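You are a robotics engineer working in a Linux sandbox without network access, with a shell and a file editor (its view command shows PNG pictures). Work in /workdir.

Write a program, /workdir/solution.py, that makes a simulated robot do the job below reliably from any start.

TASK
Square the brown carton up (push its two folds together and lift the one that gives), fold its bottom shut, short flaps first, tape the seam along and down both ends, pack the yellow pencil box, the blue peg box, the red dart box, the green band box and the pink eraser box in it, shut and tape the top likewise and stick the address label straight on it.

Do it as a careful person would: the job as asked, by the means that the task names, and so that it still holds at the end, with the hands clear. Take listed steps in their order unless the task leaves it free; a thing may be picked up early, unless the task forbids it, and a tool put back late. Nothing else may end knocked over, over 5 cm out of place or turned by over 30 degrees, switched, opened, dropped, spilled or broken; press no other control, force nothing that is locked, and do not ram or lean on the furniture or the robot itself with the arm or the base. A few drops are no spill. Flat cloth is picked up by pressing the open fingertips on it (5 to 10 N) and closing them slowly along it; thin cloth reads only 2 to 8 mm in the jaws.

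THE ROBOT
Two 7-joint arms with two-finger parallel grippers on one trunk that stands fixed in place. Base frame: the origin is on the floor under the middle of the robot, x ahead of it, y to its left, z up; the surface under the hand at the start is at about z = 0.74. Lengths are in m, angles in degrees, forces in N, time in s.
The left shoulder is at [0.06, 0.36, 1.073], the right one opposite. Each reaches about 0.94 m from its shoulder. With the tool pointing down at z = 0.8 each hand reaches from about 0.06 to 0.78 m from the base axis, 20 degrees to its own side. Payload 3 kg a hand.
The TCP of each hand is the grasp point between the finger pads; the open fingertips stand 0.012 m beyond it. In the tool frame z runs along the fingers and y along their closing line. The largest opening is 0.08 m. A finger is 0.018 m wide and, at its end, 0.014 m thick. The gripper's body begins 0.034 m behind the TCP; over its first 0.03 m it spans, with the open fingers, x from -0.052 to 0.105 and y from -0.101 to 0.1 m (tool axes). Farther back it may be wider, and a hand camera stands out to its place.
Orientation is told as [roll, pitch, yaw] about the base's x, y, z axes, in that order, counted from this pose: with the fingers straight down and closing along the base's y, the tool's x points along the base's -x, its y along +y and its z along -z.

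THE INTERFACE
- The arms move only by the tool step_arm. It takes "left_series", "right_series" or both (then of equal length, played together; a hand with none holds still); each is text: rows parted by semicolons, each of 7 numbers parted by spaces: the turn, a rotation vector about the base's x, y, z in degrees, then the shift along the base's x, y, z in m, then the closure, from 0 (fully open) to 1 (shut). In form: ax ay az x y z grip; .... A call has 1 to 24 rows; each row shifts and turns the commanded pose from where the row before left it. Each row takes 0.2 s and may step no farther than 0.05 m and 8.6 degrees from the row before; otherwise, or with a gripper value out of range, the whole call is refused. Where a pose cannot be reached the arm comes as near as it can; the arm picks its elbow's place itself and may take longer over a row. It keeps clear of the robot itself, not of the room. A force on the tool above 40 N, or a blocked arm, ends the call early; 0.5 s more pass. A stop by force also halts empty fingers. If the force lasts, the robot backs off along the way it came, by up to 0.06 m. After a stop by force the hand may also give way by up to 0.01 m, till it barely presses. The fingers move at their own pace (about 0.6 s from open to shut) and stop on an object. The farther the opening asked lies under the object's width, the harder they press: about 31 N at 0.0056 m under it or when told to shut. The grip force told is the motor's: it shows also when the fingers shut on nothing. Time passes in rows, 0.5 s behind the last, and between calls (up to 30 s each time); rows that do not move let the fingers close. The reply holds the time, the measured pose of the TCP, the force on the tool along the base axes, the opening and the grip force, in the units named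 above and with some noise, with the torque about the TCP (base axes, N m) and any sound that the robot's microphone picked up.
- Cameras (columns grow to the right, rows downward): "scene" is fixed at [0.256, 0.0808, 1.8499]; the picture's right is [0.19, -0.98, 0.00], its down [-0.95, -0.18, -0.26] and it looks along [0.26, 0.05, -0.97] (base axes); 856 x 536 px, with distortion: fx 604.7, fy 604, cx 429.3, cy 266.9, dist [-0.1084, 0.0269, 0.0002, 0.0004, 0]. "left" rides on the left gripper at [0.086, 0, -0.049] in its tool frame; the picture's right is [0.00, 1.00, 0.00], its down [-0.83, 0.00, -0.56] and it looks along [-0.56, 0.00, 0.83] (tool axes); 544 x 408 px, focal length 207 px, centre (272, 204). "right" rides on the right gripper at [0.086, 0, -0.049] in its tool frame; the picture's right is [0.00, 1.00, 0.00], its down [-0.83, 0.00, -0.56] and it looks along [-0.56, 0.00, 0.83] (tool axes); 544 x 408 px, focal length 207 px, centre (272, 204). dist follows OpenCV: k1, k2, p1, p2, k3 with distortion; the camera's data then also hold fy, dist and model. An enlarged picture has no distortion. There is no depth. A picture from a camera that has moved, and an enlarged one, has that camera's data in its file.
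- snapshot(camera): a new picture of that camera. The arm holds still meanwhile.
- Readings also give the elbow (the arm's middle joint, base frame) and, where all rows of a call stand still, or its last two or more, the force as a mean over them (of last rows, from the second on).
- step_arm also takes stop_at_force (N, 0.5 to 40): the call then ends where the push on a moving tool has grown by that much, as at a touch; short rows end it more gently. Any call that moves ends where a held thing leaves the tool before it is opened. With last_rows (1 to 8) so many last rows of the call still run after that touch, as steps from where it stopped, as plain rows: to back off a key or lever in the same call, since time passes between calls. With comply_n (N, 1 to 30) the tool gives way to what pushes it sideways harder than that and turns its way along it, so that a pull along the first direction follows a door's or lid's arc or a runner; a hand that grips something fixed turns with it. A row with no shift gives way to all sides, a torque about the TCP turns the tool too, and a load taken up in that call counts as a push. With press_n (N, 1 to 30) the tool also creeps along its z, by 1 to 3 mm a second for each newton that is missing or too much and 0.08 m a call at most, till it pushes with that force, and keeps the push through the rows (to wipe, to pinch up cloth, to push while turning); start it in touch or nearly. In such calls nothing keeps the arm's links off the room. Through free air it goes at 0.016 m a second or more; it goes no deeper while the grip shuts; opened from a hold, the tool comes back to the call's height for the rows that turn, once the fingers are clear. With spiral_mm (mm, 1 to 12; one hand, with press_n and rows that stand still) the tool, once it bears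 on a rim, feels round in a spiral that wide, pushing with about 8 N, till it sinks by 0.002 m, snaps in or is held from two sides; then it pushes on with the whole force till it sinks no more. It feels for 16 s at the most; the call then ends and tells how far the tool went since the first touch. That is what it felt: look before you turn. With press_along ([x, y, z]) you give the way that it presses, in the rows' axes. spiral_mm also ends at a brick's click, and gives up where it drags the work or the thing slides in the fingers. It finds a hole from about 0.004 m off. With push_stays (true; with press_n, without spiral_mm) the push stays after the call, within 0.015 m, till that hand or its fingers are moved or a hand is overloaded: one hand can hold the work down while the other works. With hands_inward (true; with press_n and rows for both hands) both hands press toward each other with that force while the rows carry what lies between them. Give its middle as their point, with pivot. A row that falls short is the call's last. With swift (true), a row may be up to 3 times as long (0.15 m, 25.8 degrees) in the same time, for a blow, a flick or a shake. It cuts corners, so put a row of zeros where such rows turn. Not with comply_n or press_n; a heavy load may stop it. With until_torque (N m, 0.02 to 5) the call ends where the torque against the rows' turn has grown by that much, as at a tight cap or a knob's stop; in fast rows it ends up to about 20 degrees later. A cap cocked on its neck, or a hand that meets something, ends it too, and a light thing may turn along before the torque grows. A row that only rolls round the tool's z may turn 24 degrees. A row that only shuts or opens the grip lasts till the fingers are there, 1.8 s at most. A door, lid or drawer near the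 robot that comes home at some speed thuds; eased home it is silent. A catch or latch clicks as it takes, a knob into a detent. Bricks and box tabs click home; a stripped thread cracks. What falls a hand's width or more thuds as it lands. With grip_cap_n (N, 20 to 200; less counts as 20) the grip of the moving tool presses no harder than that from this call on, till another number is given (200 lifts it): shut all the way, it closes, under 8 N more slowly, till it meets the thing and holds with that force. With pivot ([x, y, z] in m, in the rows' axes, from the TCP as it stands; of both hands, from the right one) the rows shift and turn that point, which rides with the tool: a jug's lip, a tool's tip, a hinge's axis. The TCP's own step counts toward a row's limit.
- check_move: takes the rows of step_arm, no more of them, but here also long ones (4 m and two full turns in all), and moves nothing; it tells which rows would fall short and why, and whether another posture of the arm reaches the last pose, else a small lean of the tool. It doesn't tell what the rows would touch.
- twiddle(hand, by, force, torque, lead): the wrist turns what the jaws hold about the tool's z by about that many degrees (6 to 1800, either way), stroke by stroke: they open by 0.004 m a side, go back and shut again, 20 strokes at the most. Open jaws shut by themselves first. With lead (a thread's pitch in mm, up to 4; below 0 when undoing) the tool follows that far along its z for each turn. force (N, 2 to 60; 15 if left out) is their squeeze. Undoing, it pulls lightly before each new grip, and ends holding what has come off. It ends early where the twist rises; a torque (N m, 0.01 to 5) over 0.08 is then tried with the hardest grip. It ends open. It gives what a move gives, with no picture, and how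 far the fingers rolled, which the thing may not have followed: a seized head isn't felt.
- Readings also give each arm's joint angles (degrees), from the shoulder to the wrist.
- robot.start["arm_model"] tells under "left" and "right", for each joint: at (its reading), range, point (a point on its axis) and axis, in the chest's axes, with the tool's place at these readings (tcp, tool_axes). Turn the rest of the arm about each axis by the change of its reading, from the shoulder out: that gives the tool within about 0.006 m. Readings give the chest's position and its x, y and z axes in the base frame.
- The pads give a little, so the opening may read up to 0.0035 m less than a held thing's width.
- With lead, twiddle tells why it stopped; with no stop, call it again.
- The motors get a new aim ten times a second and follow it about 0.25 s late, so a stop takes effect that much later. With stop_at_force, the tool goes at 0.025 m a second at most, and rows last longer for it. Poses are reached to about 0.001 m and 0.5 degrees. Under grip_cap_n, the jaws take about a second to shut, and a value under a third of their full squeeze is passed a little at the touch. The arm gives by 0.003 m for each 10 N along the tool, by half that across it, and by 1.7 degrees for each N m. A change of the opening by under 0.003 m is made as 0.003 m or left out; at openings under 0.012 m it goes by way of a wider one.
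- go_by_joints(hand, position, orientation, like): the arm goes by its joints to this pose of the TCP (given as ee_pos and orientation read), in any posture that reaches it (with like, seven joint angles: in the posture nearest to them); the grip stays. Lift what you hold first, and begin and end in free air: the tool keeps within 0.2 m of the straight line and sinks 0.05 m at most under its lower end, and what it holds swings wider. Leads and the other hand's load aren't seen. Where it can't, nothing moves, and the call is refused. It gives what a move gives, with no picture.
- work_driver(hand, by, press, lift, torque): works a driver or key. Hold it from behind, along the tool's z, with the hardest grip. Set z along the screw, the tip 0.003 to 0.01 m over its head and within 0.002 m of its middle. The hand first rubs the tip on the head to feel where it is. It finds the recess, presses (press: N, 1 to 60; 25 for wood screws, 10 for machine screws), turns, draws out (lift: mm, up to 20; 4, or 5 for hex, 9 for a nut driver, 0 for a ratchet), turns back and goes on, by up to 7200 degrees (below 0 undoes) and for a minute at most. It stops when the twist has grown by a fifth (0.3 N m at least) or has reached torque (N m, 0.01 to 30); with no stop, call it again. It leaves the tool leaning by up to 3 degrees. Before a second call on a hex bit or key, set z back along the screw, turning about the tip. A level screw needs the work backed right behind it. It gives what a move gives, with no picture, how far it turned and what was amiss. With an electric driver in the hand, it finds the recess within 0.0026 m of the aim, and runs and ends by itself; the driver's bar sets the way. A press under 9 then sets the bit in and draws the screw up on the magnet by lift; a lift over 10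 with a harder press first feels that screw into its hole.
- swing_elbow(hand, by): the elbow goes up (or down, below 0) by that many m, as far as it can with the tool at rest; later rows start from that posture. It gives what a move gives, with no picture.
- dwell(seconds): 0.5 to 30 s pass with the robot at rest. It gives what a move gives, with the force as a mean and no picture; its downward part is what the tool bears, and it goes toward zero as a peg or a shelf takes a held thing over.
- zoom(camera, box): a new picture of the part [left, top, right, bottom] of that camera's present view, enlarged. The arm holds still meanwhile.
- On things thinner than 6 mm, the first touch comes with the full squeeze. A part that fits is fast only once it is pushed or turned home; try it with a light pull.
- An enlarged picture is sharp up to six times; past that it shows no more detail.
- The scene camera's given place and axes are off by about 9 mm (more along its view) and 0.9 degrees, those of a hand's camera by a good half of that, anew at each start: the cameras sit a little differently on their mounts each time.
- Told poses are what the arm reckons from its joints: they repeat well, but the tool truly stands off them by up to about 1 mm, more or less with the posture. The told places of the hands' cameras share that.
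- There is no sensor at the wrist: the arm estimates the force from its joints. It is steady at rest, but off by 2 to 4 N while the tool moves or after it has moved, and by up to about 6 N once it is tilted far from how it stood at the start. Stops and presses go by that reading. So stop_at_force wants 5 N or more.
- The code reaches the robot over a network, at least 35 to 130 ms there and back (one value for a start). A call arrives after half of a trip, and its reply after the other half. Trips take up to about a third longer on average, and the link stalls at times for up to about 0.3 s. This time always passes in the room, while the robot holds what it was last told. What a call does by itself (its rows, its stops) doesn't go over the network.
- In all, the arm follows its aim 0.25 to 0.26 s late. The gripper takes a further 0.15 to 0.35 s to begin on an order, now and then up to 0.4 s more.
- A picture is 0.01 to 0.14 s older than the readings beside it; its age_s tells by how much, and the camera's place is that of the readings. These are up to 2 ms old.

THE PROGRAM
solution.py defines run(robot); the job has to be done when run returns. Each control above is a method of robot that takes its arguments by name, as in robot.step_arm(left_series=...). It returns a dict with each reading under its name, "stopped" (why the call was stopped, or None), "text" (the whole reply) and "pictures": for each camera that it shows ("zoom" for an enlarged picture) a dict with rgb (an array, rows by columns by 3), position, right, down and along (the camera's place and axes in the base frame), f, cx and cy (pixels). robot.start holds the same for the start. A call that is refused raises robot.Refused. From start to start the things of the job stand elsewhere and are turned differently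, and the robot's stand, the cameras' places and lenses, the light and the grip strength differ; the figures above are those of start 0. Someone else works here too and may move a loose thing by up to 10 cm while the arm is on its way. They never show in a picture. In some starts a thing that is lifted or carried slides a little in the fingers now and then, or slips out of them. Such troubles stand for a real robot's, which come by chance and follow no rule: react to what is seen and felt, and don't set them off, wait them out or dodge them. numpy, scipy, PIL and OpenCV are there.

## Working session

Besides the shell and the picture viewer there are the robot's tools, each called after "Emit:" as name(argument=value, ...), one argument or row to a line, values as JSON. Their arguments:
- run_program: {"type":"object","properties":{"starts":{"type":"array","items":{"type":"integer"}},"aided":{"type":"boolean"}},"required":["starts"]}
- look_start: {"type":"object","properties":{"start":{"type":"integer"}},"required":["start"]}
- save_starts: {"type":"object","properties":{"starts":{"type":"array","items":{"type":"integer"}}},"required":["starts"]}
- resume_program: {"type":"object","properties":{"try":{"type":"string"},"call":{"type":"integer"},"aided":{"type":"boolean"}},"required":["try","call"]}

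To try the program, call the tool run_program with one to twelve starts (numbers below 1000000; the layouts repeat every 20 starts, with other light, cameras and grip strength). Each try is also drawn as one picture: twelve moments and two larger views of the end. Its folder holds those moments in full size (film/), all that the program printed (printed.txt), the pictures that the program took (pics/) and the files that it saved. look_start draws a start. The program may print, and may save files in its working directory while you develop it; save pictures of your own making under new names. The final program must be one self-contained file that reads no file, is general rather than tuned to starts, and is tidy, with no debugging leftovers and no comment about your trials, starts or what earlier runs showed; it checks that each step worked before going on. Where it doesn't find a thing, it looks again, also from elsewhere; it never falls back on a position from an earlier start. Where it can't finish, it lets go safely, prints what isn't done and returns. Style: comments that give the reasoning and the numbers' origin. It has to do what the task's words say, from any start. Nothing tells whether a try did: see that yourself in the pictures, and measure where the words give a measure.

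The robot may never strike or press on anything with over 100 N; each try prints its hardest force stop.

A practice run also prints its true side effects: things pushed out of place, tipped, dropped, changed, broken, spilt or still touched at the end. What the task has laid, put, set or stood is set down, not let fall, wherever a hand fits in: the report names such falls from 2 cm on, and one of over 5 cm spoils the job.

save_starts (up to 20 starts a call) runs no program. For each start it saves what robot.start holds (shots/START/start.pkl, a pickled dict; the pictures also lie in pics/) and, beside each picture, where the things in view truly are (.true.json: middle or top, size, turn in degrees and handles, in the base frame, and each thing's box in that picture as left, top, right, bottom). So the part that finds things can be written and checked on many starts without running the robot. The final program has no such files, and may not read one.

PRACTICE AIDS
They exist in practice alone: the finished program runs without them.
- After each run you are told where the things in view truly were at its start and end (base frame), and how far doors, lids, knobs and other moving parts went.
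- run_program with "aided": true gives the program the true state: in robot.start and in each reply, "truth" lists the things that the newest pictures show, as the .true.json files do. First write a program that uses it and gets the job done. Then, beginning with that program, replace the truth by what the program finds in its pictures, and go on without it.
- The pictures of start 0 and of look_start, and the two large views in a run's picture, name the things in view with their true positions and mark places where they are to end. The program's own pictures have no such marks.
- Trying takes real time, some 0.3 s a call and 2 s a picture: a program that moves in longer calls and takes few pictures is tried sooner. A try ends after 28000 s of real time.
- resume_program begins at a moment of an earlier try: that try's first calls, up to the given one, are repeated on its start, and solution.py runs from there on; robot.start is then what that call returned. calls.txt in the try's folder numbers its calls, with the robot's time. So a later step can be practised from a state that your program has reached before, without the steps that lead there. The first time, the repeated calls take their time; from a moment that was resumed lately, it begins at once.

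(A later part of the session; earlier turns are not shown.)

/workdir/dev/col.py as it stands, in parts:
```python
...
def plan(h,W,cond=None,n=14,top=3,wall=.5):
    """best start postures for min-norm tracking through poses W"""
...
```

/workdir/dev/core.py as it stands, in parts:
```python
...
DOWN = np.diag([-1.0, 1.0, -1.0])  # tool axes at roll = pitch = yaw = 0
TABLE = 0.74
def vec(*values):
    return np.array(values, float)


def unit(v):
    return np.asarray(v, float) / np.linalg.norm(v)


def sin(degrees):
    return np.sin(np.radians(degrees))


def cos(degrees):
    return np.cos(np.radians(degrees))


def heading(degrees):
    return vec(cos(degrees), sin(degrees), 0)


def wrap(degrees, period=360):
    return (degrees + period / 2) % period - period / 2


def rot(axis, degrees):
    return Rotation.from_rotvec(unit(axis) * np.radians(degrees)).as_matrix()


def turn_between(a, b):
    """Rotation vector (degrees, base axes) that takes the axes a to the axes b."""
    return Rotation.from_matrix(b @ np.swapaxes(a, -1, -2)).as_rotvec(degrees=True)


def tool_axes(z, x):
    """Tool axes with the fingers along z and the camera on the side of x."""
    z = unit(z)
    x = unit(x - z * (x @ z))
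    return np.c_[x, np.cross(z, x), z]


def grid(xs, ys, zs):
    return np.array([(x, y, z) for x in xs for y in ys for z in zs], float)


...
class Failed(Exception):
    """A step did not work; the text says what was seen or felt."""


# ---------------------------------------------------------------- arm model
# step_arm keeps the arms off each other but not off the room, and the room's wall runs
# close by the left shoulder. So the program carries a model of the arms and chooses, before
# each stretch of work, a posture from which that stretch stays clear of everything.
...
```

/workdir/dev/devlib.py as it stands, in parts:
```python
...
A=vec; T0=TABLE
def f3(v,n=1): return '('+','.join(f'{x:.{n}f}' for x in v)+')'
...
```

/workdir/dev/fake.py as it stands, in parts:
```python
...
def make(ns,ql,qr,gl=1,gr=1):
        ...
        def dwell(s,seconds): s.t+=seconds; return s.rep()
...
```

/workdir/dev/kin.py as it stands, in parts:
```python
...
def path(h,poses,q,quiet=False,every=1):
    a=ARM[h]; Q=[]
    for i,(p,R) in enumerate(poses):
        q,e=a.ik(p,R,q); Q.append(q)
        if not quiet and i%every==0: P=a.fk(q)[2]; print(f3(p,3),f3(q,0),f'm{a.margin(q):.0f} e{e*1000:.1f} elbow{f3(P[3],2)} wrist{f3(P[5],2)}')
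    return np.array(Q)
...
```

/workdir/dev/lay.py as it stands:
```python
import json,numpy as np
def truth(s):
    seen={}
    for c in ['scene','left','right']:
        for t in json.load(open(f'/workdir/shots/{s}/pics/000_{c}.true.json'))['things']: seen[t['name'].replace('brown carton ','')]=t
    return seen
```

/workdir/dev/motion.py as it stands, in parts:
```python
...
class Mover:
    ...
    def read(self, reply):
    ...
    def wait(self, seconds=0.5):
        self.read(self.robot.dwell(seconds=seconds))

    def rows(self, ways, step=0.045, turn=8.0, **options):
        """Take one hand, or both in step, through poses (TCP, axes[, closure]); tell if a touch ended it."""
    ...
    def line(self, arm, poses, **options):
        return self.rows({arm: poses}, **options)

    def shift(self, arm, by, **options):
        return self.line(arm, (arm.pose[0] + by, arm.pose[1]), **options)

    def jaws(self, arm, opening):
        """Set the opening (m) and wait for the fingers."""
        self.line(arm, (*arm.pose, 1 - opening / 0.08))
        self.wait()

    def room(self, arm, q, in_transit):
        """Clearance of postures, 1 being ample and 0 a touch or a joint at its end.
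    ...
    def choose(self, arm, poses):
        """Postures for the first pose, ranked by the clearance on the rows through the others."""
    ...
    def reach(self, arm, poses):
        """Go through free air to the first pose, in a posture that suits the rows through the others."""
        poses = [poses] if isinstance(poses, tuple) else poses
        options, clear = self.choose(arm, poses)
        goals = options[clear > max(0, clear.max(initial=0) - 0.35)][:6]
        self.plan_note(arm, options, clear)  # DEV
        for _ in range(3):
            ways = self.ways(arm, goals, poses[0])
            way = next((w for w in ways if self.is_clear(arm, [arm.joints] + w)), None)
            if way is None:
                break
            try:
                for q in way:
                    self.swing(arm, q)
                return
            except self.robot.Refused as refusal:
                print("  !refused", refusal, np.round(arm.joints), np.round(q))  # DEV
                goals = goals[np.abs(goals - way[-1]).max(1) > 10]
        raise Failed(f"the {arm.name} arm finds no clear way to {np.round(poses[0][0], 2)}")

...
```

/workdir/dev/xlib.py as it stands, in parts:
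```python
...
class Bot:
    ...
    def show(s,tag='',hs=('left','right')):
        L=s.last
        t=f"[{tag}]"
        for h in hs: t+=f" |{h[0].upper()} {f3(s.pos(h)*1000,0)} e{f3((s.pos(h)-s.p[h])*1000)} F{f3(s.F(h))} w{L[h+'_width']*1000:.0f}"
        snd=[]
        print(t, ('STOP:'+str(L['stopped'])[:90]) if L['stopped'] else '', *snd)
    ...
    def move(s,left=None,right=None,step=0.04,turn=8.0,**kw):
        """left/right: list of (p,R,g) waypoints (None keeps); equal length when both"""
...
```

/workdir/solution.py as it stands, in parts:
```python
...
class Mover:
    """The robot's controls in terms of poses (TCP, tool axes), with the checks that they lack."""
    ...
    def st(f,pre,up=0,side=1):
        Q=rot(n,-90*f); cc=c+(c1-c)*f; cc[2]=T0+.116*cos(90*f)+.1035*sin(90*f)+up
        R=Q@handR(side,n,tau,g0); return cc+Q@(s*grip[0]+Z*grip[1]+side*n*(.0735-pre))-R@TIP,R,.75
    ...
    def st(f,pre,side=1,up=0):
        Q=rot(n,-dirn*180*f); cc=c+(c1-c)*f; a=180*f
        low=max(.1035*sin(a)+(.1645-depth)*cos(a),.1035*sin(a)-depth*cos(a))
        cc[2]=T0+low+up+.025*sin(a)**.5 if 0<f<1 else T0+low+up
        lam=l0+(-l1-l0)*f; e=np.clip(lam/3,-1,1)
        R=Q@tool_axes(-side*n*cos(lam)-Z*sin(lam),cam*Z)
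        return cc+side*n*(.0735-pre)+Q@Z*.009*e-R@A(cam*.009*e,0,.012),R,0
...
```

View /workdir/pics/m.png

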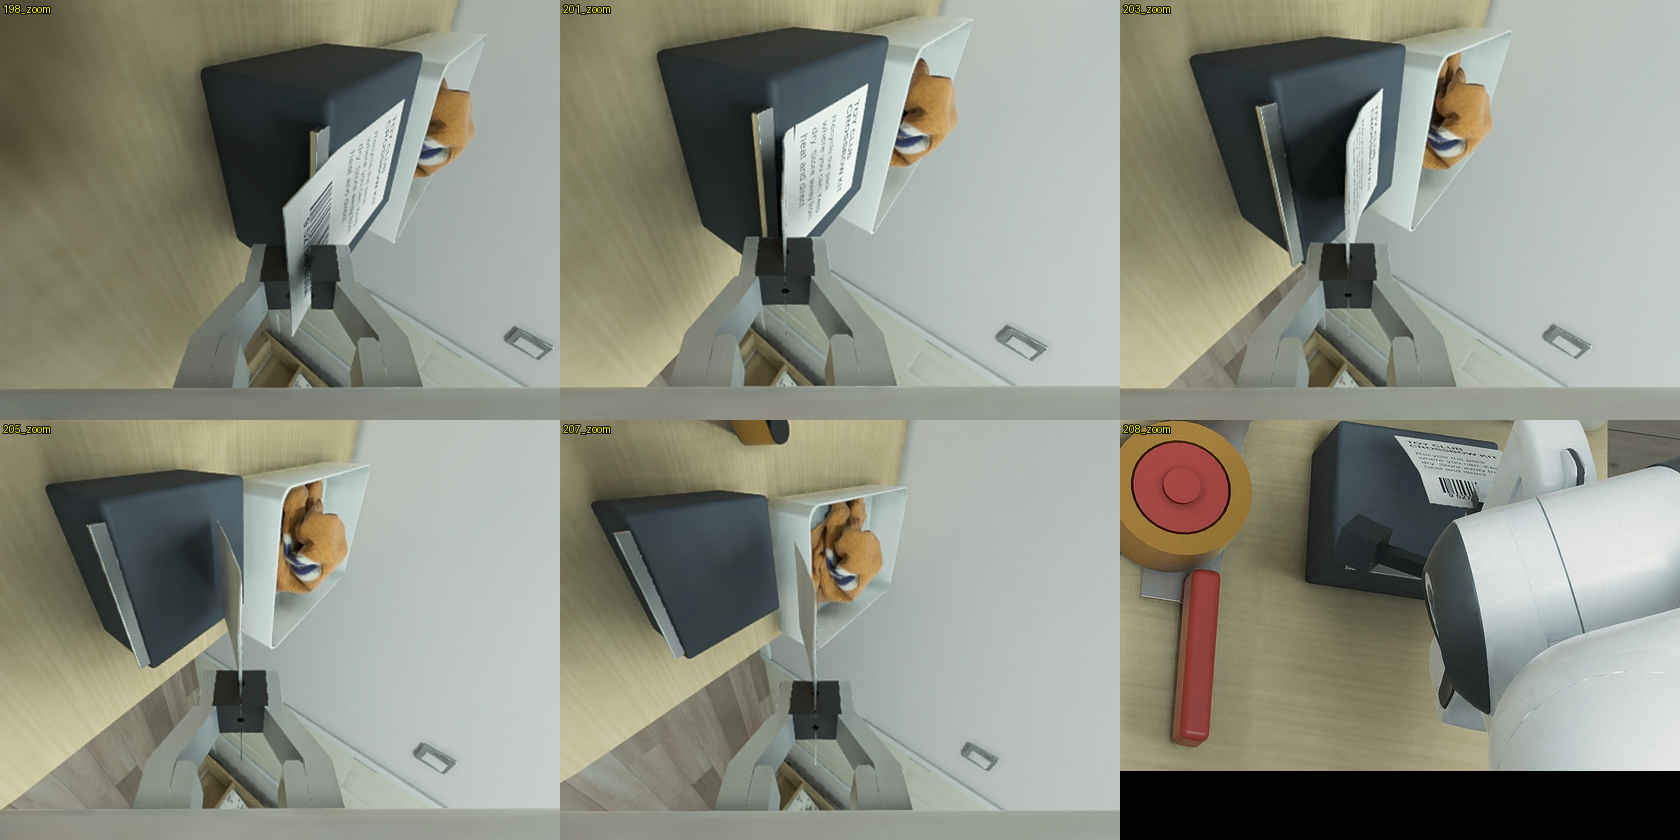

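```bash
cd /workdir
cat > dev/things.py <<'E'


# ---------------------------------------------------------------- the things of the job
# Sizes are those of this carton, these boxes, this gun and this label, in m.

LONG, SHORT, CARD, FLAP = 0.2, 0.14, 0.0035, 0.07  # walls from crease to crease, thickness, flaps
SHORT_CREASE, LONG_CREASE = 0.042, 0.0455  # the flaps' creases, from the middle of the walls
RIM = LONG_CREASE + FLAP  # from there to the edge of an unfolded flap
LID = LONG_CREASE + CARD  # and to the face of a shut end
BOXES = {  # length, width, height; and the place in the carton, along the seam toward the robot
    "yellow pencil box": ((0.094, 0.046, 0.020), -0.045),
    "blue peg box": ((0.080, 0.044, 0.032), 0.003),
    "red dart box": ((0.090, 0.034, 0.022), 0.048),
    "green band box": ((0.054, 0.046, 0.034), -0.043),
    "pink eraser box": ((0.050, 0.040, 0.026), 0.045),
}
LABEL_LENGTH, LABEL_WIDTH, FEEDER_TOP = 0.114, 0.076, TABLE + 0.075
# The gun is told from its roller: along the handle toward the head, across it toward the roll.
GUN_GRIP = (-0.18, 0.034)
GUN_MIDDLE = TABLE + 0.028  # height of the handle's middle where it lies on its side
GUN_BALLS = [(0, 0, 0.03), (-0.04, 0.02, 0.03), (-0.104, 0.059, 0.058), (-0.23, 0.034, 0.02), (-0.275, 0.034, 0.02)]
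GUN_PITCH = 8  # the wrist leans toward the head, which keeps its joints off their ends while taping


class Carton:
    """The opened carton: lying on a short wall with the end in work toward the robot, or standing with it up.

    u points to that end, s along the long walls (toward the robot, or down), n across them to the
    right, and m along the short walls, skew degrees off n. flaps[end, side] holds the folds: end 0
    is the one in work, and the sides are those toward s, -s, n and -n.
    """

    def __init__(self, x, y, yaw, skew, lying, flaps):
        self.x, self.y, self.yaw, self.skew, self.lying = x, y, yaw, skew, lying
        self.flaps = np.array(flaps, float)
        self.depth = LID - CARD / 2 if self.flaps[1].min() > 80 else RIM  # to the other end
        if lying:
            self.u = -heading(yaw)
            self.m = np.cross(Z, self.u)
            self.s = self.m * sin(skew) - Z * cos(skew)
            self.n = np.cross(self.u, self.s)
            self.centre = vec(x, y, TABLE + CARD + LONG / 2 * cos(skew))
        else:
            self.u, self.s = Z, -heading(yaw)
            self.n = np.cross(Z, self.s)
            self.m = self.n * cos(skew) + self.s * sin(skew)
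            self.centre = vec(x, y, TABLE + self.depth)
        self.axes = np.c_[self.s, self.n, self.u]
        self.top = self.centre + self.u * LID

    def but(self, **changes):
        return Carton(**{**{k: getattr(self, k) for k in ("x", "y", "yaw", "skew", "lying", "flaps")}, **changes})

    def folded(self, sides, degrees):
        flaps = self.flaps.copy()
        flaps[0, sides] = degrees
        return self.but(flaps=flaps)

    def wall(self, side):
        """Middle of a wall's inner face, the way along it, its inward normal, its length and its flaps' crease."""
        k = 1 - 2 * (side % 2)
        if side < 2:
            return self.centre + k * self.s * LONG / 2, self.m, -k * np.cross(self.m, self.u), SHORT, SHORT_CREASE
        return self.centre + k * self.m * SHORT / 2, self.s, -k * self.n, LONG, LONG_CREASE

    def corners(self):
        reach = LID if self.flaps[0].min() > 80 else RIM
        box = grid((-LONG / 2 - CARD, LONG / 2 + CARD), (-SHORT / 2 - CARD, SHORT / 2 + CARD), (-self.depth, reach))
        return self.centre + box @ np.array([self.s, self.m, self.u])
E
cat > dev/job.py <<'E'


# ---------------------------------------------------------------- the job

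TIP = vec(0, 0, 0.012)  # the fingertips, in tool axes,
TIP_EDGE = vec(0.009, 0, 0.012)  # and their edge on the camera's side
OPEN, SHUT = 0.0, 1.0
WORK_Y = 0.05  # here both arms reach all round the carton, between the tray and the gun


def closure(opening):
    return float(np.clip(1 - opening / 0.08, 0, 1))


def leaning(outward, degrees, camera):
    """Tool axes of a hand that points down, its wrist leaning toward outward."""
    return tool_axes(-outward * sin(degrees) - Z * cos(degrees), camera)


def lowest_tip(R):
    """From the TCP to the lowest corner of the shut fingertips."""
    corners = grid((-0.009, 0.009), (-0.014, 0.014), (0.012,)) @ R.T
    return corners[corners[:, 2].argmin()]


def raised(pose, by):
    return (pose[0] + by * Z if np.isscalar(by) else pose[0] + by, *pose[1:])


def flap_edge(carton, side, along, degrees, radius=FLAP):
    """Point on the outer face of a flap that is folded in by degrees, radius from its crease.

    At the flap's edge it lies up to 0.002 m deep in the card: a fingertip that presses so on
    the edge leads the flap by friction, and keeps the light carton from sliding away.
    """
    middle, way, inward, _, crease = carton.wall(side)
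    if radius == FLAP:
        radius -= min(0.002, 0.0012 * cos(degrees) / max(sin(degrees), 0.01))
    return (middle + way * along + Z * crease + radius * (inward * sin(degrees) + Z * cos(degrees))
            + CARD * (Z * sin(degrees) - inward * cos(degrees)))


def tumble(before, after, clearance, steps):
    """Rigid moves (a function of a pose each) that turn the carton over, just clear of the table."""
    (c0, axes0, corners), (c1, axes1) = before, after
    moves = []
    for f in np.linspace(0, 1, steps):
        Q = Rotation.from_rotvec(turn_between(axes0, axes1) * f, degrees=True).as_matrix()
        c = c0 + (c1 - c0) * f
        c[2] = TABLE - ((corners - c0) @ Q.T)[:, 2].min() + clearance * min(1, 4 * f, 4 * (1 - f) + 0.1)
        moves.append(lambda pose, c=c, Q=Q: (c + Q @ (pose[0] - c0), Q @ pose[1], *pose[2:]))
    return moves


class Job(Mover):
    """The steps of the job. Each looks where its things are now, acts, and checks the outcome."""

    def __init__(self, robot):
        super().__init__(robot)
        self.eyes = Eyes(self)
        self.carton = self.work_x = self.gun_rest = None
        self.seen = {}  # where each thing was last seen

    # -------- looking

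    def park(self, arm):
        """Out of the other hand's way, high over its own side of the table."""
        spot = vec(0.42, -0.3 * arm.sign, 1.06)
        if np.linalg.norm(arm.pose[0] - spot) > 0.02:
            self.reach(arm, (spot, tool_axes(-Z, -X + 0.5 * arm.sign * Y)))

    def overlook(self, arm, point, height, camera, size):
        """A picture of what lies round point, from a hand that hangs height over it, camera toward camera."""
        # The camera stands 0.086 m out and 0.049 m up; the point is to lie 20 degrees in from under it.
        pose = (point + camera * (0.364 * (height + 0.049) - 0.086) + Z * height, tool_axes(-Z, camera))
        self.reach(arm, pose)
        return self.eyes.look(arm, point, size)

    def search(self, arm, name, find, size, height, camera):
        """Find a thing where it was last seen, else from higher up and from other sides."""
        spot = self.seen[name]
        for rise, turn in ((0, 0), (0.1, 0), (0.1, -60 * arm.sign), (0.1, 60 * arm.sign), (0.2, 0)):
            try:
                found = find(self.overlook(arm, spot, height + rise, rot(Z, turn) @ camera, size + 4 * rise))
                if found is not None and (rise or np.linalg.norm((found[0] - spot)[:2]) > size / 4):
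                    found = find(self.overlook(arm, found[0], height, rot(Z, turn) @ camera, size))
            except NoWay:
                continue
            if found is not None:
                self.seen[name] = found[0]
                return found
        raise Failed(f"the {name} is not to be seen")

    def keep(self, carton):
        self.carton = carton
        corners = carton.corners()
        self.blocks["carton"] = (corners.min(0), corners.max(0))
        return carton

    def see_carton(self, arm, here=False):
        """Measure the carton, which is expected to be as self.carton says."""
        expected = self.keep(self.carton)
        top = vec(expected.x, expected.y, expected.corners()[:, 2].max())
        side = expected.u if expected.lying else arm.sign * expected.n
        for camera in ([None] if here else []) + [side, -X, unit(side + X * 0.8)]:
            try:
                view = self.eyes.look(arm, expected.centre, 0.45) if camera is None else \
                    self.overlook(arm, top, 0.12, camera, 0.45)
            except NoWay:
                continue
            found = self.eyes.carton(view, expected)
            if found is not None:
                return self.keep(found)
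        raise Failed("the carton is not to be seen as it should stand")

    def survey(self):
        """Three pictures with each hand, well turned against each other: they tell how its camera sits."""
        views = []
        for arm in (self.right, self.left):
            out = -arm.sign * Y
            for spot, lean, by, camera in ((vec(0.40, 0, 1.10) + out * 0.12, X, 12, -X),
                                           (vec(0.50, 0, 1.02) + out * 0.14, out, 12, out - 0.5 * X),
                                           (vec(0.46, 0, 1.04) + out * 0.10, out, 10, -out - 0.5 * X)):
                self.reach(arm, (spot, leaning(lean, by, camera)))
                views.append(self.eyes.look(arm))
            if arm is self.right:
                self.park(arm)
        self.eyes.calibrate(views)
        self.wall, self.leaflet = self.eyes.bounds(views)
        self.seen = self.eyes.first_sight(views)

    # -------- squaring

    def align_flat(self):
        """Slide the flat carton square before the robot, with room for a finger at each fold."""
        arm, goal = self.left, None
        for _ in range(4):
            middle, across = self.search(arm, "carton", self.eyes.flat, 0.5, 0.22, -X)
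            if goal is None:
                self.work_x = float(np.clip(middle[0], 0.47, 0.52))
                goal = vec(self.work_x, self.eyes.free_lane(self.seen, middle), middle[2])
            turn = wrap(90 - np.degrees(np.arctan2(across[1], across[0])), 180)
            if abs(turn) < 4 and np.linalg.norm(goal - middle) < 0.012:
                return middle, rot(Z, -turn) @ Y
            # Two fingertips 0.003 m deep (10 N) hold it better than the table does.
            press = Z * (TABLE + 2 * CARD + 0.012 - 0.003 - middle[2])
            start, end = (middle + press, rot(Z, -turn) @ DOWN, OPEN), (goal + press, DOWN, OPEN)
            self.reach(arm, [raised(start, 0.08), start, end])
            self.line(arm, raised(start, 0.012))
            self.line(arm, start, step=0.006)
            self.show("drag", arm)  # DEV
            self.line(arm, end, step=0.015, turn=5)
            self.show("dragged", arm)  # DEV
            self.shift(arm, Z * 0.08)
            self.seen["carton"] = goal
        raise Failed("the flat carton does not slide into place")

    def square(self):
        """Push the folds together, lift the left one, and press the tube on past square.

        The creases spring back by about 55 degrees, so it is taken to their end, 135 degrees.
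        """
        middle, e = self.align_flat()
        joint = vec(*(middle - e * (LONG - SHORT) / 2)[:2], TABLE)  # the crease that stays on the table

        def folds(opened, rise, push, lift=0.002):
            out = CARD * max(sin(rise), sin(opened - rise)) - push
            # The push opens the tube only if it bears close to the seam between the layers.
            left = joint + e * (LONG * cos(rise) + out) + Z * (LONG * sin(rise) + 0.0041 + lift)
            right = joint - e * (SHORT * cos(opened - rise) + out) + Z * (SHORT * sin(opened - rise) - 0.0028 + lift)
            Rl, Rr = leaning(e, max(10, opened / 2 - 15), -e), leaning(-e, max(0, opened / 2 - 15), e)
            return {self.left: (left - Rl @ TIP_EDGE, Rl, 0.3), self.right: (right - Rr @ TIP_EDGE, Rr, 0.3)}

        def through(*states, step=0.015):
            self.rows({arm: [state[arm] for state in states] for arm in self.arms}, step=step)

        diamond = [folds(a, a / 2, 0) for a in np.linspace(32, 143, 26)[1:]]
        for arm in self.arms:
            self.reach(arm, [state[arm] for state in [folds(2, 0, -0.008, 0.08), folds(2, 0, 0, 0)] + diamond[::6]])
        through(folds(2, 0, -0.008, 0.012), step=0.04)
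        through(folds(2, 0, -0.008, 0), step=0.006)
        through(folds(2, 0, 0.01, 0), step=0.006)  # the arms give: about 24 N
        self.show("push")  # DEV
        through(folds(10, 8, 0.01, 0), step=0.01)
        through(folds(16, 14, 0.002, 0), folds(24, 16, 0.001), folds(32, 18, 0), step=0.01)
        self.show("32")  # DEV
        through(*diamond)
        self.show("143")  # DEV
        # As the right hand gives way the tube opens out and leans over onto its short wall.
        self.shift(self.right, -e * 0.075, step=0.004)
        self.shift(self.left, e * 0.05, step=0.01)
        self.rows({arm: raised(arm.pose, Z * 0.08 - arm.sign * e * 0.07) for arm in self.arms})
        yaw = np.degrees(np.arctan2(-e[0], e[1]))
        self.keep(Carton(*(joint - e * 0.0235)[:2], yaw, 14, True, np.zeros((2, 4))))
        self.park(self.right)
        if abs(self.see_carton(self.left).skew) > 35:
            raise Failed("the carton has sprung back")

    def stand_up(self, x):
        """Pinch the right long flap of the lying carton and stand it up with that end on top."""
        arm, carton = self.left, self.carton
        s, n, u = carton.axes.T
        # The fingers slant down by 35 degrees, so that the wrist can make the whole quarter turn.
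        R = tool_axes(s * sin(35) - u * cos(35), -s * cos(35) - u * sin(35))
        pinch = (carton.wall(2)[0] + n * CARD / 2 + u * (RIM - 0.008) - s * 0.045, R)
        goal = carton.but(x=x, y=WORK_Y, yaw=3, lying=False)
        way = [move(pinch) for move in
               tumble((carton.centre, carton.axes, carton.corners()), (goal.centre, goal.axes), 0.008, 16)]
        self.reach(arm, [raised(pinch, u * 0.06 + Z * 0.06), raised(pinch, u * 0.04)] + way[::3])
        self.line(arm, [(*raised(pinch, u * 0.04), closure(0.036)), pinch], step=0.02)
        self.jaws(arm, 0)
        self.show("pinch", arm)  # DEV
        if arm.width < 0.001:
            raise Failed("the fingers missed the flap")
        self.line(arm, way[1:], step=0.03)
        self.show("stood", arm)  # DEV
        self.jaws(arm, 0.03)
        self.shift(arm, Z * 0.06)
        self.keep(goal)
        self.see_carton(arm)

    # -------- folding

    def fold_short_flaps(self):
        """Lead each short flap in by its edge, to 115 degrees: it springs back to about 55."""
        arm = self.left
        for side in (1, 0):
            for _ in range(3):
                carton = self.carton
                start = carton.flaps[0, side]
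                if start > 45:
                    break
                inward, R = carton.wall(side)[2], tool_axes(-Z, -carton.n)

                def at(a):
                    if a <= 90:
                        return flap_edge(carton, side, -0.015, a) - inward * 0.004 - R @ TIP, R, SHUT
                    # Past level the tip's rear edge bears on the flap's face.
                    return flap_edge(carton, side, -0.015, a, FLAP - 0.018) + inward * 0.014 - R @ TIP, R, SHUT

                self.line(arm, raised(at(start), 0.04))
                self.line(arm, raised(at(start), 0.012))
                self.line(arm, [at(start)] + [at(a) for a in (8, 16, 28, 40, 52, 65, 78, 90, 100, 108, 115)
                                              if a > start + 4], step=0.012)
                self.show("short", arm)  # DEV
                # Back along the arc: lifted straight, the tip would drag the carton.
                self.line(arm, [at(a) for a in (100, 90, 75, 60, 45)] + [raised(at(45), 0.045)], step=0.02)
                self.keep(carton.folded(side, 55))
                self.see_carton(arm)
            else:
                raise Failed("a short flap does not stay folded")

    def fold_right_flap(self):
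        """The long flaps jam on short ones that stand up, so the left hand holds those down meanwhile."""
        left, right, carton = self.left, self.right, self.carton
        n = carton.n
        hold = (carton.centre - n * 0.033 + Z * (SHORT_CREASE + 0.0135), leaning(-n, 5, -n), closure(0.07))
        R = leaning(n, 38, n)

        def at(a):
            if a <= 90 - 38:
                return flap_edge(carton, 2, -0.055, a) - R @ TIP, R, SHUT
            return flap_edge(carton, 2, -0.055, a, FLAP - 0.009 - 0.0012 * cos(a) / sin(a)) - R @ TIP_EDGE, R, SHUT

        self.line(left, raised(hold, 0.08))
        self.line(left, raised(hold, 0.05))
        self.line(left, hold, step=0.01)
        self.show("held", left)  # DEV
        self.jaws(right, 0)
        self.reach(right, [raised(at(0), Z * 0.04 + n * 0.03), at(0), at(36)])
        self.line(right, raised(at(0), 0.012))
        self.line(right, [at(a) for a in (0, 8, 16, 26, 36)], step=0.01)
        self.show("36")  # DEV
        self.line(left, [raised(hold, 0.1), raised(hold, Z * 0.12 - n * 0.08)])
        self.line(right, [at(a) for a in (48, 60, 75, 90)], step=0.012)
        self.show("90", right)  # DEV
        self.wait(2)  # the crease sets a little while it is held
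        self.line(right, [at(a) for a in (75, 60, 48, 38)] + [raised(at(38), Z * 0.04 + n * 0.02)], step=0.02)
        self.shift(right, n * 0.15 + Z * 0.08)
        self.keep(carton.folded(2, 45).folded([0, 1], 85))

    def fold_left_flap(self):
        arm, carton = self.left, self.carton
        R = leaning(carton.s, 12, carton.s)

        def at(a):
            return flap_edge(carton, 3, 0.08, a) - carton.n * 0.004 - R @ TIP_EDGE, R, SHUT

        self.reach(arm, [raised(at(0), 0.05), at(0), at(90)])
        self.line(arm, raised(at(0), 0.012))
        self.line(arm, [at(a) for a in (0, 8, 16, 28, 40, 52, 65, 78, 90)], step=0.012)
        self.show("90", arm)  # DEV
        self.wait(2)
        self.line(arm, [at(a) for a in (75, 60, 48, 38)] + [raised(at(38), 0.02)], step=0.02)
        self.line(arm, (carton.top + Z * 0.16, R))
        self.keep(carton.folded(3, 45))

    def fold_shut(self):
        """Short flaps, long flaps, and the left hand stays on them at the near end."""
        arm = self.left
        self.fold_short_flaps()
        for side, fold in ((2, self.fold_right_flap), (3, self.fold_left_flap)):
            fold()
            if self.see_carton(arm, here=side == 3).flaps[0, side] < 30:
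                raise Failed("a long flap does not stay folded")
        carton = self.carton
        R = leaning(carton.s, 12, carton.s)
        hold = carton.top + carton.s * 0.08 - R @ TIP_EDGE
        # A fingertip on each flap's edge; the jaws shut as the edges come together.
        self.line(arm, [(hold + Z * 0.1, R, 0.58), (hold + Z * 0.06, R)])
        self.line(arm, (hold + Z * 0.045, R), step=0.008)
        self.line(arm, [(hold + Z * z, R, grip) for z, grip in
                        ((0.04, 0.7), (0.035, 0.8), (0.028, 0.9), (0.02, SHUT), (-0.005, SHUT))], step=0.004)
        self.show("shut", arm)  # DEV
        self.keep(carton.folded([0, 1, 2, 3], 90))

    # -------- taping

    def take_gun(self):
        arm = self.right
        for _ in range(3):
            self.line(arm, (*arm.pose, closure(0.056)))
            grip, ahead = self.search(arm, "tape gun", self.eyes.gun, 0.45, 0.2, -X)
            pose = (grip, tool_axes(-Z, -ahead) @ rot(Y, GUN_PITCH))
            self.reach(arm, [raised(pose, 0.08), pose, raised(pose, 0.25)])
            self.line(arm, pose, step=0.02)
            self.jaws(arm, 0)
            self.show("gun", arm)  # DEV
            if 0.015 < arm.width < 0.025:  # the handle is 0.021 m thick
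                self.gun_rest = pose
                arm.load = np.array([(*rot(Y, -GUN_PITCH) @ vec(GUN_GRIP[0] - a, b - GUN_GRIP[1], 0), r)
                                     for a, b, r in GUN_BALLS])
                self.shift(arm, Z * 0.25)
                return
            self.jaws(arm, 0.056)
            self.shift(arm, Z * 0.1)
        raise Failed("the fingers do not get hold of the tape gun")

    def return_gun(self):
        arm, pose = self.right, self.gun_rest
        self.reach(arm, [raised(pose, 0.15), pose])
        self.line(arm, raised(pose, 0.015))
        self.line(arm, raised(pose, -0.01), stop_at_force=6, step=0.01)
        self.jaws(arm, 0.056)
        arm.load, self.gun_rest = arm.load[:0], None
        self.shift(arm, Z * 0.15)

    def tape(self):
        """Roll one strip up the far end, along the seam and down the near end, and cut it there."""
        left, right = self.left, self.right
        carton = self.see_carton(right)
        top, s, n = carton.top, carton.s, carton.n
        self.take_gun()

        def gun(slope, along, up):
            """The roller's axis along and up from the top's middle; slope 90 is upright, 0 level, handle to the robot."""
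            ahead = -s * cos(slope) - Z * sin(slope)
            grip = top + s * along + Z * up + ahead * GUN_GRIP[0] + np.cross(n, ahead) * GUN_GRIP[1] - n * 0.001
            return grip, tool_axes(-n, -ahead) @ rot(Y, GUN_PITCH)

        def roll(*states, step=0.008):
            for state in states:  # DEV
                self.line(right, gun(*state), step=step, turn=5); self.show(state)  # DEV
            return  # DEV
            self.line(right, [gun(*state) for state in states], step=step, turn=5)

        # The roll stands out behind the roller; the steeper the gun, the farther it keeps from the leaflet.
        first = next((a for a in (120, 115, 110, 105) if self.room(
            right, *self.choose(right, [gun(a, -0.128, -0.05)])[0][:1], True, False)[2] > 0.4), 100) if 0 else FIRST
        self.reach(right, [gun(first, -0.128, 0.1), gun(first, -0.128, -0.05), gun(100, -0.1035, 0.013), gun(90, 0, 0.013)])
        self.q()  # DEV
        self.line(right, gun(first, -0.128, -0.05), step=0.03)
        roll((first, -0.109, -0.05), step=0.004)
        roll((first, -0.109, -0.01), (min(first, 112), -0.109, 0.007), (100, -0.1035, 0.013), (92, -0.07, 0.013),
             (90, 0, 0.013))
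        # Half a strip keeps the flaps down, so the left hand can change to the taped half.
        self.line(left, [raised(left.pose, Z * 0.03 + s * 0.02), raised(left.pose, Z * 0.06 + s * 0.02 - n * 0.17)])
        roll((72, 0.03, 0.013), (55, 0.06, 0.012))
        R = tool_axes(0.31 * s + 0.42 * n - 0.85 * Z, -s - n)
        hold = (top - s * 0.07 - n * 0.025 - Z * 0.005 - lowest_tip(R), R)
        self.reach(left, [raised(hold, Z * 0.06 - n * 0.12), raised(hold, 0.035), hold])
        self.line(left, raised(hold, 0.035))
        self.line(left, hold, step=0.01)
        roll((40, 0.08, 0.012), (25, 0.1, 0.013), (22, 0.111, 0.01), (22, 0.115, 0.003), (22, 0.115, -0.006),
             (22, 0.112, -0.015), (22, 0.112, -0.052))
        # Off the wall for a loose span of tape, which the blade meets as the gun tips forward.
        roll((22, 0.12, -0.055), (22, 0.12, -0.078), (35, 0.117, -0.078), (42, 0.116, -0.078), (46, 0.116, -0.078), (50, 0.116, -0.078))
        roll((50, 0.14, -0.07))
        self.line(right, gun(60, 0.14, 0.05), step=0.02); self.show('up')
        self.line(left, [raised(hold, 0.04), raised(hold, Z * 0.07 - n * 0.14)])
        self.line(right, raised(gun(80, 0.1, 0.1), n * 0.1))
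        self.return_gun()
        self.check_tape()

    def check_tape(self):
        arm = self.left
        carton = self.see_carton(arm)
        for k in (1, -1):
            self.overlook(arm, carton.top + carton.s * k * 0.06, 0.08, unit(k * carton.s - 0.5 * carton.n), 0.3) if 0 else 0
        self.look(carton.centre, .45)  # DEV
        if carton.flaps[0, 2:].min() < 80:
            raise Failed("the tape does not hold the flaps down")

    # -------- turning over and packing

    def turn_over(self):
        """Both hands lay the carton on its far end; then it is stood up by a flap of its open end."""
        carton = self.carton
        s, n = carton.s, carton.n
        goal = Carton(self.work_x + 0.04, WORK_Y - 0.01, 0, 0, True, carton.flaps[::-1])
        moves = tumble((carton.centre, carton.axes, carton.corners()),
                       (goal.centre, goal.axes * vec(-1, 1, -1)), 0.02, 13)

        def grasp(arm, push):
            # Fingertips hold on a wall only when they point at it nearly level.
            R = rot(n, 25) @ tool_axes(-arm.sign * n * cos(8) - Z * sin(8), Z)
            side = carton.centre + s * 0.035 + Z * 0.005 + arm.sign * n * (SHORT / 2 + CARD - push)
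            return side - R @ TIP_EDGE, R, 0.3

        for arm in self.arms:
            self.reach(arm, [raised(grasp(arm, -0.04), 0.1)] + [move(grasp(arm, 0)) for move in moves[::4]]
                       + [raised(moves[-1](grasp(arm, -0.04)), 0.1)])
        self.rows({arm: grasp(arm, -0.025) for arm in self.arms})
        self.rows({arm: grasp(arm, 0.007) for arm in self.arms}, step=0.008)
        self.show("press")  # DEV
        self.rows({arm: [move(grasp(arm, 0.007)) for move in moves[1:]] for arm in self.arms}, step=0.02)
        self.show("turned")  # DEV
        self.rows({arm: moves[-1](grasp(arm, -0.025)) for arm in self.arms}, step=0.01)
        self.rows({arm: raised(moves[-1](grasp(arm, -0.04)), 0.1) for arm in self.arms})
        self.keep(goal)
        self.park(self.right)
        self.see_carton(self.left)
        self.stand_up(float(np.clip(self.leaflet - 0.22, 0.44, self.work_x)))

    def pack(self, name):
        """The hand is wider than the carton, so each box is let go as deep in it as the fingers go."""
        arm, place = self.left, BOXES[name][1]
        for _ in range(4):
            self.line(arm, (*arm.pose, OPEN))
            middle, along, size = self.search(arm, name, lambda view: self.eyes.box(view, name), 0.25, 0.16, -X)
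            grip = vec(*middle[:2], middle[2] + max(size[2] / 2 - 0.006, 0.016 - size[2] / 2))
            plans = []
            for k in (1, -1):
                for lean in (0, 15, -15):
                    R = leaning(k * along, lean, k * along)
                    drop = (self.carton.centre + self.carton.s * place + Z * (0.086 + 0.0012 * abs(lean)),
                            leaning(-self.carton.n, lean, -self.carton.n))
                    clear = self.choose(arm, [raised((grip, R), 0.08), (grip, R)])[1].max(initial=-9)
                    plans.append((min(clear, 1) - abs(lean) / 30 - 0.05 * (k * along @ (X - Y)), (grip, R), drop))
            _, pose, drop = max(plans, key=lambda plan: plan[0])
            self.reach(arm, [raised(pose, 0.08), pose])
            self.line(arm, (*raised(pose, 0.04), closure(size[1] + 0.026)))
            self.line(arm, pose, step=0.02)
            self.jaws(arm, 0)
            self.show(name, arm)  # DEV
            if abs(arm.width - size[1]) > 0.006:
                self.jaws(arm, 0.08)
                self.shift(arm, Z * 0.1)
                continue
            self.line(arm, (vec(*grip[:2], drop[0][2] + 0.09), pose[1]))
            arm.load = np.array([(x, 0, 0.01, 0.028) for x in (-0.03, 0, 0.03)])
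            self.reach(arm, [raised(drop, 0.09), drop])
            self.line(arm, drop, step=0.03)
            self.jaws(arm, size[1] + 0.007)
            self.show("let go", arm)  # DEV
            arm.load = arm.load[:0]
            self.shift(arm, Z * 0.08)
            self.see_carton(arm)
            return
        raise Failed(f"the {name} does not get into the carton")

    # -------- the label

    def label(self):
        left, right = self.left, self.right
        carton = self.see_carton(left)
        self.park(left)
        self.line(right, (*right.pose, closure(0.035)))
        middle, ahead = self.search(right, "address label", self.eyes.label, 0.25, 0.16, -X)

        def pinching(way):
            return tool_axes(way * cos(38) - Z * sin(38), np.cross(Z, way))

        R = pinching(ahead)
        pinch = (middle - ahead * (LABEL_LENGTH / 2 - 0.004) + Z * 0.002, R)
        peeled = raised(pinch, Z * 0.14 + ahead * 0.028)
        self.reach(right, [raised(pinch, Z * 0.05 - ahead * 0.04), pinch, peeled])
        self.line(right, [raised(pinch, -R @ Z * 0.03), pinch], step=0.015)
        self.jaws(right, 0)
        self.show("label", right)  # DEV
        self.line(right, peeled, step=0.01)
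        self.eyes.look(right, right.pose[0] + R @ Z * .05, .2)  # DEV
        top, s, n = carton.top, carton.s, carton.n
        R = pinching(-s)
        place = top + n * 0.026
        far = place - s * LABEL_LENGTH / 2
        arc = [(far + 0.098 * (s * cos(a) + Z * sin(a)) - R @ TIP, R) for a in (50, 42, 34, 26, 18, 12, 8.5)]
        right.load = np.array([(0, 0, z, 0.04) for z in (0.04, 0.08)])
        self.reach(right, [raised(arc[0], 0.05)] + arc)
        right.load = right.load[:0]
        self.line(right, arc, step=0.012)
        Q = leaning(-s, 15, -s - n)

        def dab(along, across, up):
            return place + s * along + n * across + Z * (up + 0.004) - Q @ TIP, Q, SHUT

        self.jaws(left, 0)
        self.reach(left, [dab(-0.044, 0, 0.06), dab(-0.044, 0, 0), dab(0.045, 0, 0)][:2])
        self.line(left, dab(-0.044, 0, 0.01))
        self.line(left, dab(-0.044, 0, -0.003), step=0.005)
        self.show("pinned")  # DEV
        self.line(right, (*raised(right.pose, 0.005), closure(0.012)))
        self.wait()
        self.shift(right, s * 0.024, step=0.003)
        self.line(right, [raised(right.pose, s * 0.03 + Z * 0.03 + n * 0.05), raised(right.pose, s * 0.03 + Z * 0.08 + n * 0.15)])
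        self.line(left, dab(-0.044, 0, 0.012), step=0.01)
        for along in (-0.015, 0.015, 0.044):
            self.line(left, [dab(along, 0, 0.016), dab(along, 0, -0.003), dab(along, 0, -0.003), dab(along, 0, 0.014)], step=0.008)
        self.shift(left, Z * 0.08)
        self.park(right)
        self.see_carton(left)
        print(self.eyes.label(self.eyes.look(left, place, 0.25)))

    def steps(self):
        return [("look round", self.survey),
                ("square the carton", self.square),
                ("stand it bottom up", lambda: self.stand_up(self.work_x)),
                ("fold the bottom shut", self.fold_shut),
                ("tape the bottom", self.tape),
                ("turn the carton over", self.turn_over),
                *[("pack the " + name, lambda name=name: self.pack(name)) for name in BOXES],
                ("fold the top shut", self.fold_shut),
                ("tape the top", self.tape),
                ("stick the label on", self.label),
                ("take the hands clear", lambda: [self.park(arm) for arm in self.arms])]
E
cat > dev/stub.py <<'E'


# ---- truth-based eyes (development only)
import pickle
class View: pass
def take(job,arm,point=None,size=None):
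    P,R=arm.measured
    if point is None: r=job.robot.snapshot(camera=arm.name); pic=r['pictures'][arm.name]
    else:
        C=R@np.c_[Y,vec(-.827,0,-.562),vec(-.562,0,.827)]; d=(point-P-R@vec(.086,0,-.049))@C
        u,v=272+206.9*d[0]/d[2],204+206.9*d[1]/d[2]; a=min(272,206.9*size/2/np.linalg.norm(d)*np.linalg.norm(d)/d[2]); b=a*.75
        u=min(max(u,a),544-a); v=min(max(v,b),408-b)
        r=job.robot.zoom(camera=arm.name,box=[int(max(0,u-a)),int(max(0,v-b)),int(min(544,u+a)),int(min(408,v+b))]); pic=r['pictures']['zoom']
    return r,pic
class TrueEyes:
    def __init__(s,job):
        s.job=job; s.n=0; s.known={t['name'].replace('brown carton ',''):t for t in job.robot.start.get('truth',[])}; s.log=[]
    def look(s,arm,point=None,size=None):
        r,pic=take(s.job,arm,point,size); v=View(); v.T={t['name'].replace('brown carton ',''):t for t in r.get('truth',[])}; s.known.update(v.T)
        s.n+=1; v.rec=dict(pic=pic,arm=arm.name,pose=arm.measured,truth=v.T,step=getattr(s.job,'now',''),joints={a.name:a.joints for a in s.job.arms},widths={a.name:a.width for a in s.job.arms},poses={a.name:a.measured for a in s.job.arms}); v.n=s.n; s.save(v); return v
    def save(s,v,**k): v.rec.update(k); pickle.dump(v.rec,open(f'view{v.n:03d}.pkl','wb'))
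    def calibrate(s,views): pass
    def bounds(s,views):
        K=s.known; t=K['grey stock tray']; c=np.array(t['centre']); P=c+grid((-.5,.5),(-.5,.5),(0,))*vec(*t['size'])@rot(Z,t['yaw']).T
        l=K['carton leaflet']; foot=l['centre'][0]-.0965-abs(.2*sin(l['yaw']+90))*.5
        print('  wall',P[:,1].max(),'leaflet',foot); return max(.515,P[:,1].max()+.01),foot
    def first_sight(s,views):
        K=s.known; o={k:np.array(K[k]['centre']) for k in list(BOXES)+['address label']}; o['tape gun']=s._gun(K)[0]; o['carton']=s._flat(K)[0]; return o
    def free_lane(s,seen,middle):
        t=s.known['grey stock tray']; P=np.array(t['centre'])+grid((-.5,.5),(-.5,.5),(0,))*vec(*t['size'])@rot(Z,t['yaw']).T
        lo=seen['tape gun'][1]+.095+.17; hi=P[:,1].min()-.17; print('  lane',lo,hi,middle); return (lo+hi)/2+.005
    def _flat(s,T):
        if 'brown carton' in T: t=T['brown carton']; e=-heading(t['yaw']); c=np.array(t['centre'])-e*.07
        elif 'back wall' in T: t=T['back wall']; e=unit(np.cross(Z,t['axis'])*vec(1,1,0)); e=e*np.sign(e[1]); c=np.array(t['centre'])+e*.07
        else: return None
        c[2]=.748; return c,e
    def flat(s,v): o=s._flat(v.T); s.save(v,kind='flat',answer=o); return o
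    def _gun(s,T):
        if 'red tape gun' not in T: return None
        t=T['red tape gun']; u=heading(t['yaw']); w=np.cross(Z,u); p=np.array(t['centre'])+u*(.138+GUN_GRIP[0])+w*(-.052+GUN_GRIP[1]); p[2]=GUN_MIDDLE; return p,u
    def gun(s,v): o=s._gun(v.T); s.save(v,kind='gun',answer=o); return o
    def box(s,v,name):
        t=v.T.get(name); o=t and (np.array(t['centre']),heading(t['yaw']),t['size']); s.save(v,kind=name,answer=o); return o
    def label(s,v):
        t=v.T.get('address label'); o=t and (np.array(t['centre']),heading(wrap(t['yaw']+90,180))); s.save(v,kind='label',answer=o); print('   label',t and [t[k] for k in('centre','yaw','tilt','foot_top_z')]); return o
    def carton(s,v,guess):
        o=true_carton(v.T,guess); s.save(v,kind='carton',guess=vars(guess),answer=o and vars(o))
        if o: print(f'   carton ({o.x:.3f},{o.y:.3f}) d({(o.x-guess.x)*1e3:.0f},{(o.y-guess.y)*1e3:.0f}) yaw {o.yaw:.1f} skew {o.skew:.1f}',f3(o.flaps[0],0),f3(o.flaps[1],0) if np.abs(wrap(o.flaps[1],90)).max()>3 else '',f'res {o.res*1e3:.1f}' if o.res>.001 else '')
        return o
def true_carton(T,guess):
    obs=[]
    for k,t in T.items():
        lng=k=='brown carton' or k.startswith(('front','back'))
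        if k=='brown carton' or k.endswith(' wall'): obs.append((lng,0,np.array(t['centre']),t))
        elif k.endswith(' flap'): obs.append((lng,1,np.array(t['pivot']),t))
    if len(obs)<2: return None
    def pts(c,lng,flap):
        o=[]
        for side in((2,3) if lng else (0,1)):
            m,w,inn,_,cr=c.wall(side); m=m-inn*CARD/2
            o+=[(m+c.u*cr,0,side),(m-c.u*cr,1,side)] if flap else [(m,0,side)]
        return o
    def near(c,o): return min(pts(c,o[0],o[1]),key=lambda q:np.linalg.norm(q[0]-o[2]))
    def mk(x): return guess.but(x=x[0],y=x[1],yaw=x[2],skew=x[3])
    x0=vec(guess.x,guess.y,guess.yaw,guess.skew)
    def f(x):
        c=mk(x); r=[near(c,o)[0]-o[2] for o in obs]
        for o in obs:
            if o[1]: a=np.array(o[3]['axis']); w=c.s if o[0] else c.m; r.append((a*np.sign(a@w)-w)*.05)
        return np.r_[np.ravel(r),(x-x0)*vec(.001,.001,1e-5,1e-5)]
    x=min((least_squares(f,x0+d,x_scale=vec(.01,.01,5,5)) for d in grid((0,-.06,.06),(0,-.06,.06),(0,))@np.eye(3,4)),key=lambda r:r.cost) if np.abs(f(x0)).max()>.02 else least_squares(f,x0,x_scale=vec(.01,.01,5,5))
    c=mk(x.x); fl=c.flaps.copy()
    for o in obs:
        if o[1]: q=near(c,o); fl[q[1],q[2]]=o[3]['now']
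    c=c.but(flaps=fl); c.res=float(np.sqrt(np.mean([np.sum((near(c,o)[0]-o[2])**2) for o in obs])))
    if c.res>.008: print('   carton does not fit',c.res,{k:(t.get('centre'),t.get('now')) for k,t in T.items() if 'wall' in k or k=='brown carton'}); return None
    return c
E
cat > dev/mk.sh <<'E'
#!/bin/bash
# development build: stdin may override things (FIRST, def setup(job) -> index of first step, LAST)
cd /workdir; { cat dev/core.py dev/motion.py dev/things.py dev/devlib.py dev/stub.py dev/job.py; echo; echo 'Eyes=TrueEyes; FIRST=110; LAST=99
def setup(j): return 0'; cat -; cat <<'F'
def run(robot):
    j=Job(robot); k=setup(j)
    for i,(name,step) in enumerate(j.steps()):
        if i<k or i>LAST: continue
        j.now=name; print('##',i,name,f"t={robot.dwell(seconds=.5)['time']:.0f}")
        try: step()
        except Failed as e: print('ABORT',e); j.show(); j.q(); j.look(A(.48,0,.85),.9); return
F
} > solution.py
E
chmod +x dev/mk.sh
python3 - <<'E'
import re
s=open('/workdir/dev/core.py').read()
if 'NoWay' not in s:
    s=s.replace('''what was seen or felt."""
''','''what was seen or felt."""


class NoWay(Failed):
    """No clear way leads to a pose; nothing has moved."""
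''');open('/workdir/dev/core.py','w').write(s)
s=open('/workdir/dev/motion.py').read()
s=s.replace('raise Failed(f"the {arm.name} arm finds no','raise NoWay(f"the {arm.name} arm finds no');open('/workdir/dev/motion.py','w').write(s)
E
grep -h -o '"name": "[^"]*"' shots/*/pics/*.true.json | sort | uniq -c
```

```text
     60 "name": "address label"
     60 "name": "blue peg box"
     45 "name": "brown carton back bottom flap"
     57 "name": "brown carton back top flap"
     57 "name": "brown carton back wall"
     36 "name": "brown carton front bottom flap"
     51 "name": "brown carton front top flap"
     60 "name": "brown carton inside"
     30 "name": "brown carton left bottom flap"
     27 "name": "brown carton left top flap"
     48 "name": "brown carton left wall"
      3 "name": "brown carton right bottom flap"
     18 "name": "brown carton right top flap"
     15 "name": "brown carton right wall"
     57 "name": "brown carton"
     27 "name": "carton leaflet"
     60 "name": "green band box"
     48 "name": "grey stock tray"
     60 "name": "pink eraser box"
     60 "name": "red dart box"
     21 "name": "red tape gun"
     60 "name": "yellow pencil box"
```

```bash
cd /workdir; cat > dev/dryjob.py <<'E'
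import sys,time,pickle; sys.path.insert(0,'/workdir/dev'); import fake,numpy as np
from lay import truth
ns={}; exec(open('/workdir/solution.py').read(),ns); globals().update(ns)
Mover.look=lambda *a,**k:None; Mover.show=lambda *a:None; Mover.q=lambda *a:None
def go(i):
    T=truth(i); st=pickle.load(open(f'/workdir/shots/{i}/start.pkl','rb'))
    if 'brown carton' not in T: T['brown carton']=dict(centre=[.43,.03,.742],yaw=-90)
    lab=T['address label']['centre']; fl=T['brown carton']['centre']
    T.setdefault('red tape gun',dict(centre=[lab[0]-.01,lab[1]+.18,.769],yaw=0))
    T.setdefault('carton leaflet',dict(centre=[fl[0]+.31,0,.87],yaw=-90))
    T.setdefault('grey stock tray',dict(centre=[.46,.36,.746],yaw=4,size=[.225,.27,.012]))
    class E(TrueEyes):
        def __init__(s,job): s.job=job; s.known=T; s.k=0
        def look(s,*a): v=View(); v.T=T; return v
        def save(s,*a,**k): pass
        def flat(s,v):
            s.k+=1
            return s._flat(T) if s.k==1 else (s.job.seen['carton'],Y)
        def carton(s,v,g): return g
        def label(s,v): t=T['address label']; return np.array(t['centre']),heading(wrap(t['yaw']+90,180))
    ns['Eyes']=E
    r=fake.make(ns,st['left_joint angles'],st['right_joint angles'],0,0)
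    J=ns['Job']; oj=ns['Mover'].jaws
    def jaws(s,arm,o):
        oj(s,arm,o)
        if o==0: arm.width=.02 if 'tape' in s.now else next((b[0][1] for k,b in BOXES.items() if k in s.now),.003)
    J.jaws=jaws
    t=time.time(); ns['run'](r); print('LAYOUT',i,'cpu',round(time.time()-t),'robot',round(r.t),'calls',r.calls)
for i in sys.argv[1:]: go(int(i))
E
dev/mk.sh </dev/null; python3 dev/dryjob.py 8 2>&1 | tail -60
```

```text
## 0 look round t=1
  wall 0.5025187500812904 leaflet 0.6915
## 1 square the carton t=18
  lane -0.057999999999999996 0.047481249918709584 [ 0.478 -0.05   0.748]
## 2 stand it bottom up t=54
## 3 fold the bottom shut t=71
  !plan right (-0.04,-0.04,-0.04) (95,1,-69,131,54,46,-105)
ABORT the right arm finds no clear way to [ 0.52 -0.06  1.02]
LAYOUT 8 cpu 1 robot 94 calls 58
```

```bash
cd /workdir; sed -i 's/flap_edge(carton, 2, -0.055/flap_edge(carton, 2, -0.07/g' dev/job.py; dev/mk.sh </dev/null; python3 dev/dryjob.py 8 2>&1 | tail -60
```

```text
## 0 look round t=1
  wall 0.5025187500812904 leaflet 0.6915
## 1 square the carton t=18
  lane -0.057999999999999996 0.047481249918709584 [ 0.478 -0.05   0.748]
## 2 stand it bottom up t=54
## 3 fold the bottom shut t=71
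  !plan right (0.24,0.24,0.24) (51,3,-26,128,54,47,-105)
  !audit left lim/wall/free/own/other (1.66,-0.60,2.94,5.81,0.21) (0.472,0.163,1.031) (64,-18,-39,141,-9,51,-55)
## 4 tape the bottom t=128
  !plan right (-1.30,-1.30,-1.30) (47,12,-1,110,0,58,-47)
  !plan right (-1.18,-1.18,-1.18) (42,12,1,110,-0,58,43)
  !plan right (-1.19,-1.19,-1.19) (42,9,5,114,-1,57,-83)
ABORT the carton is not to be seen as it should stand
LAYOUT 8 cpu 1 robot 128 calls 77
```

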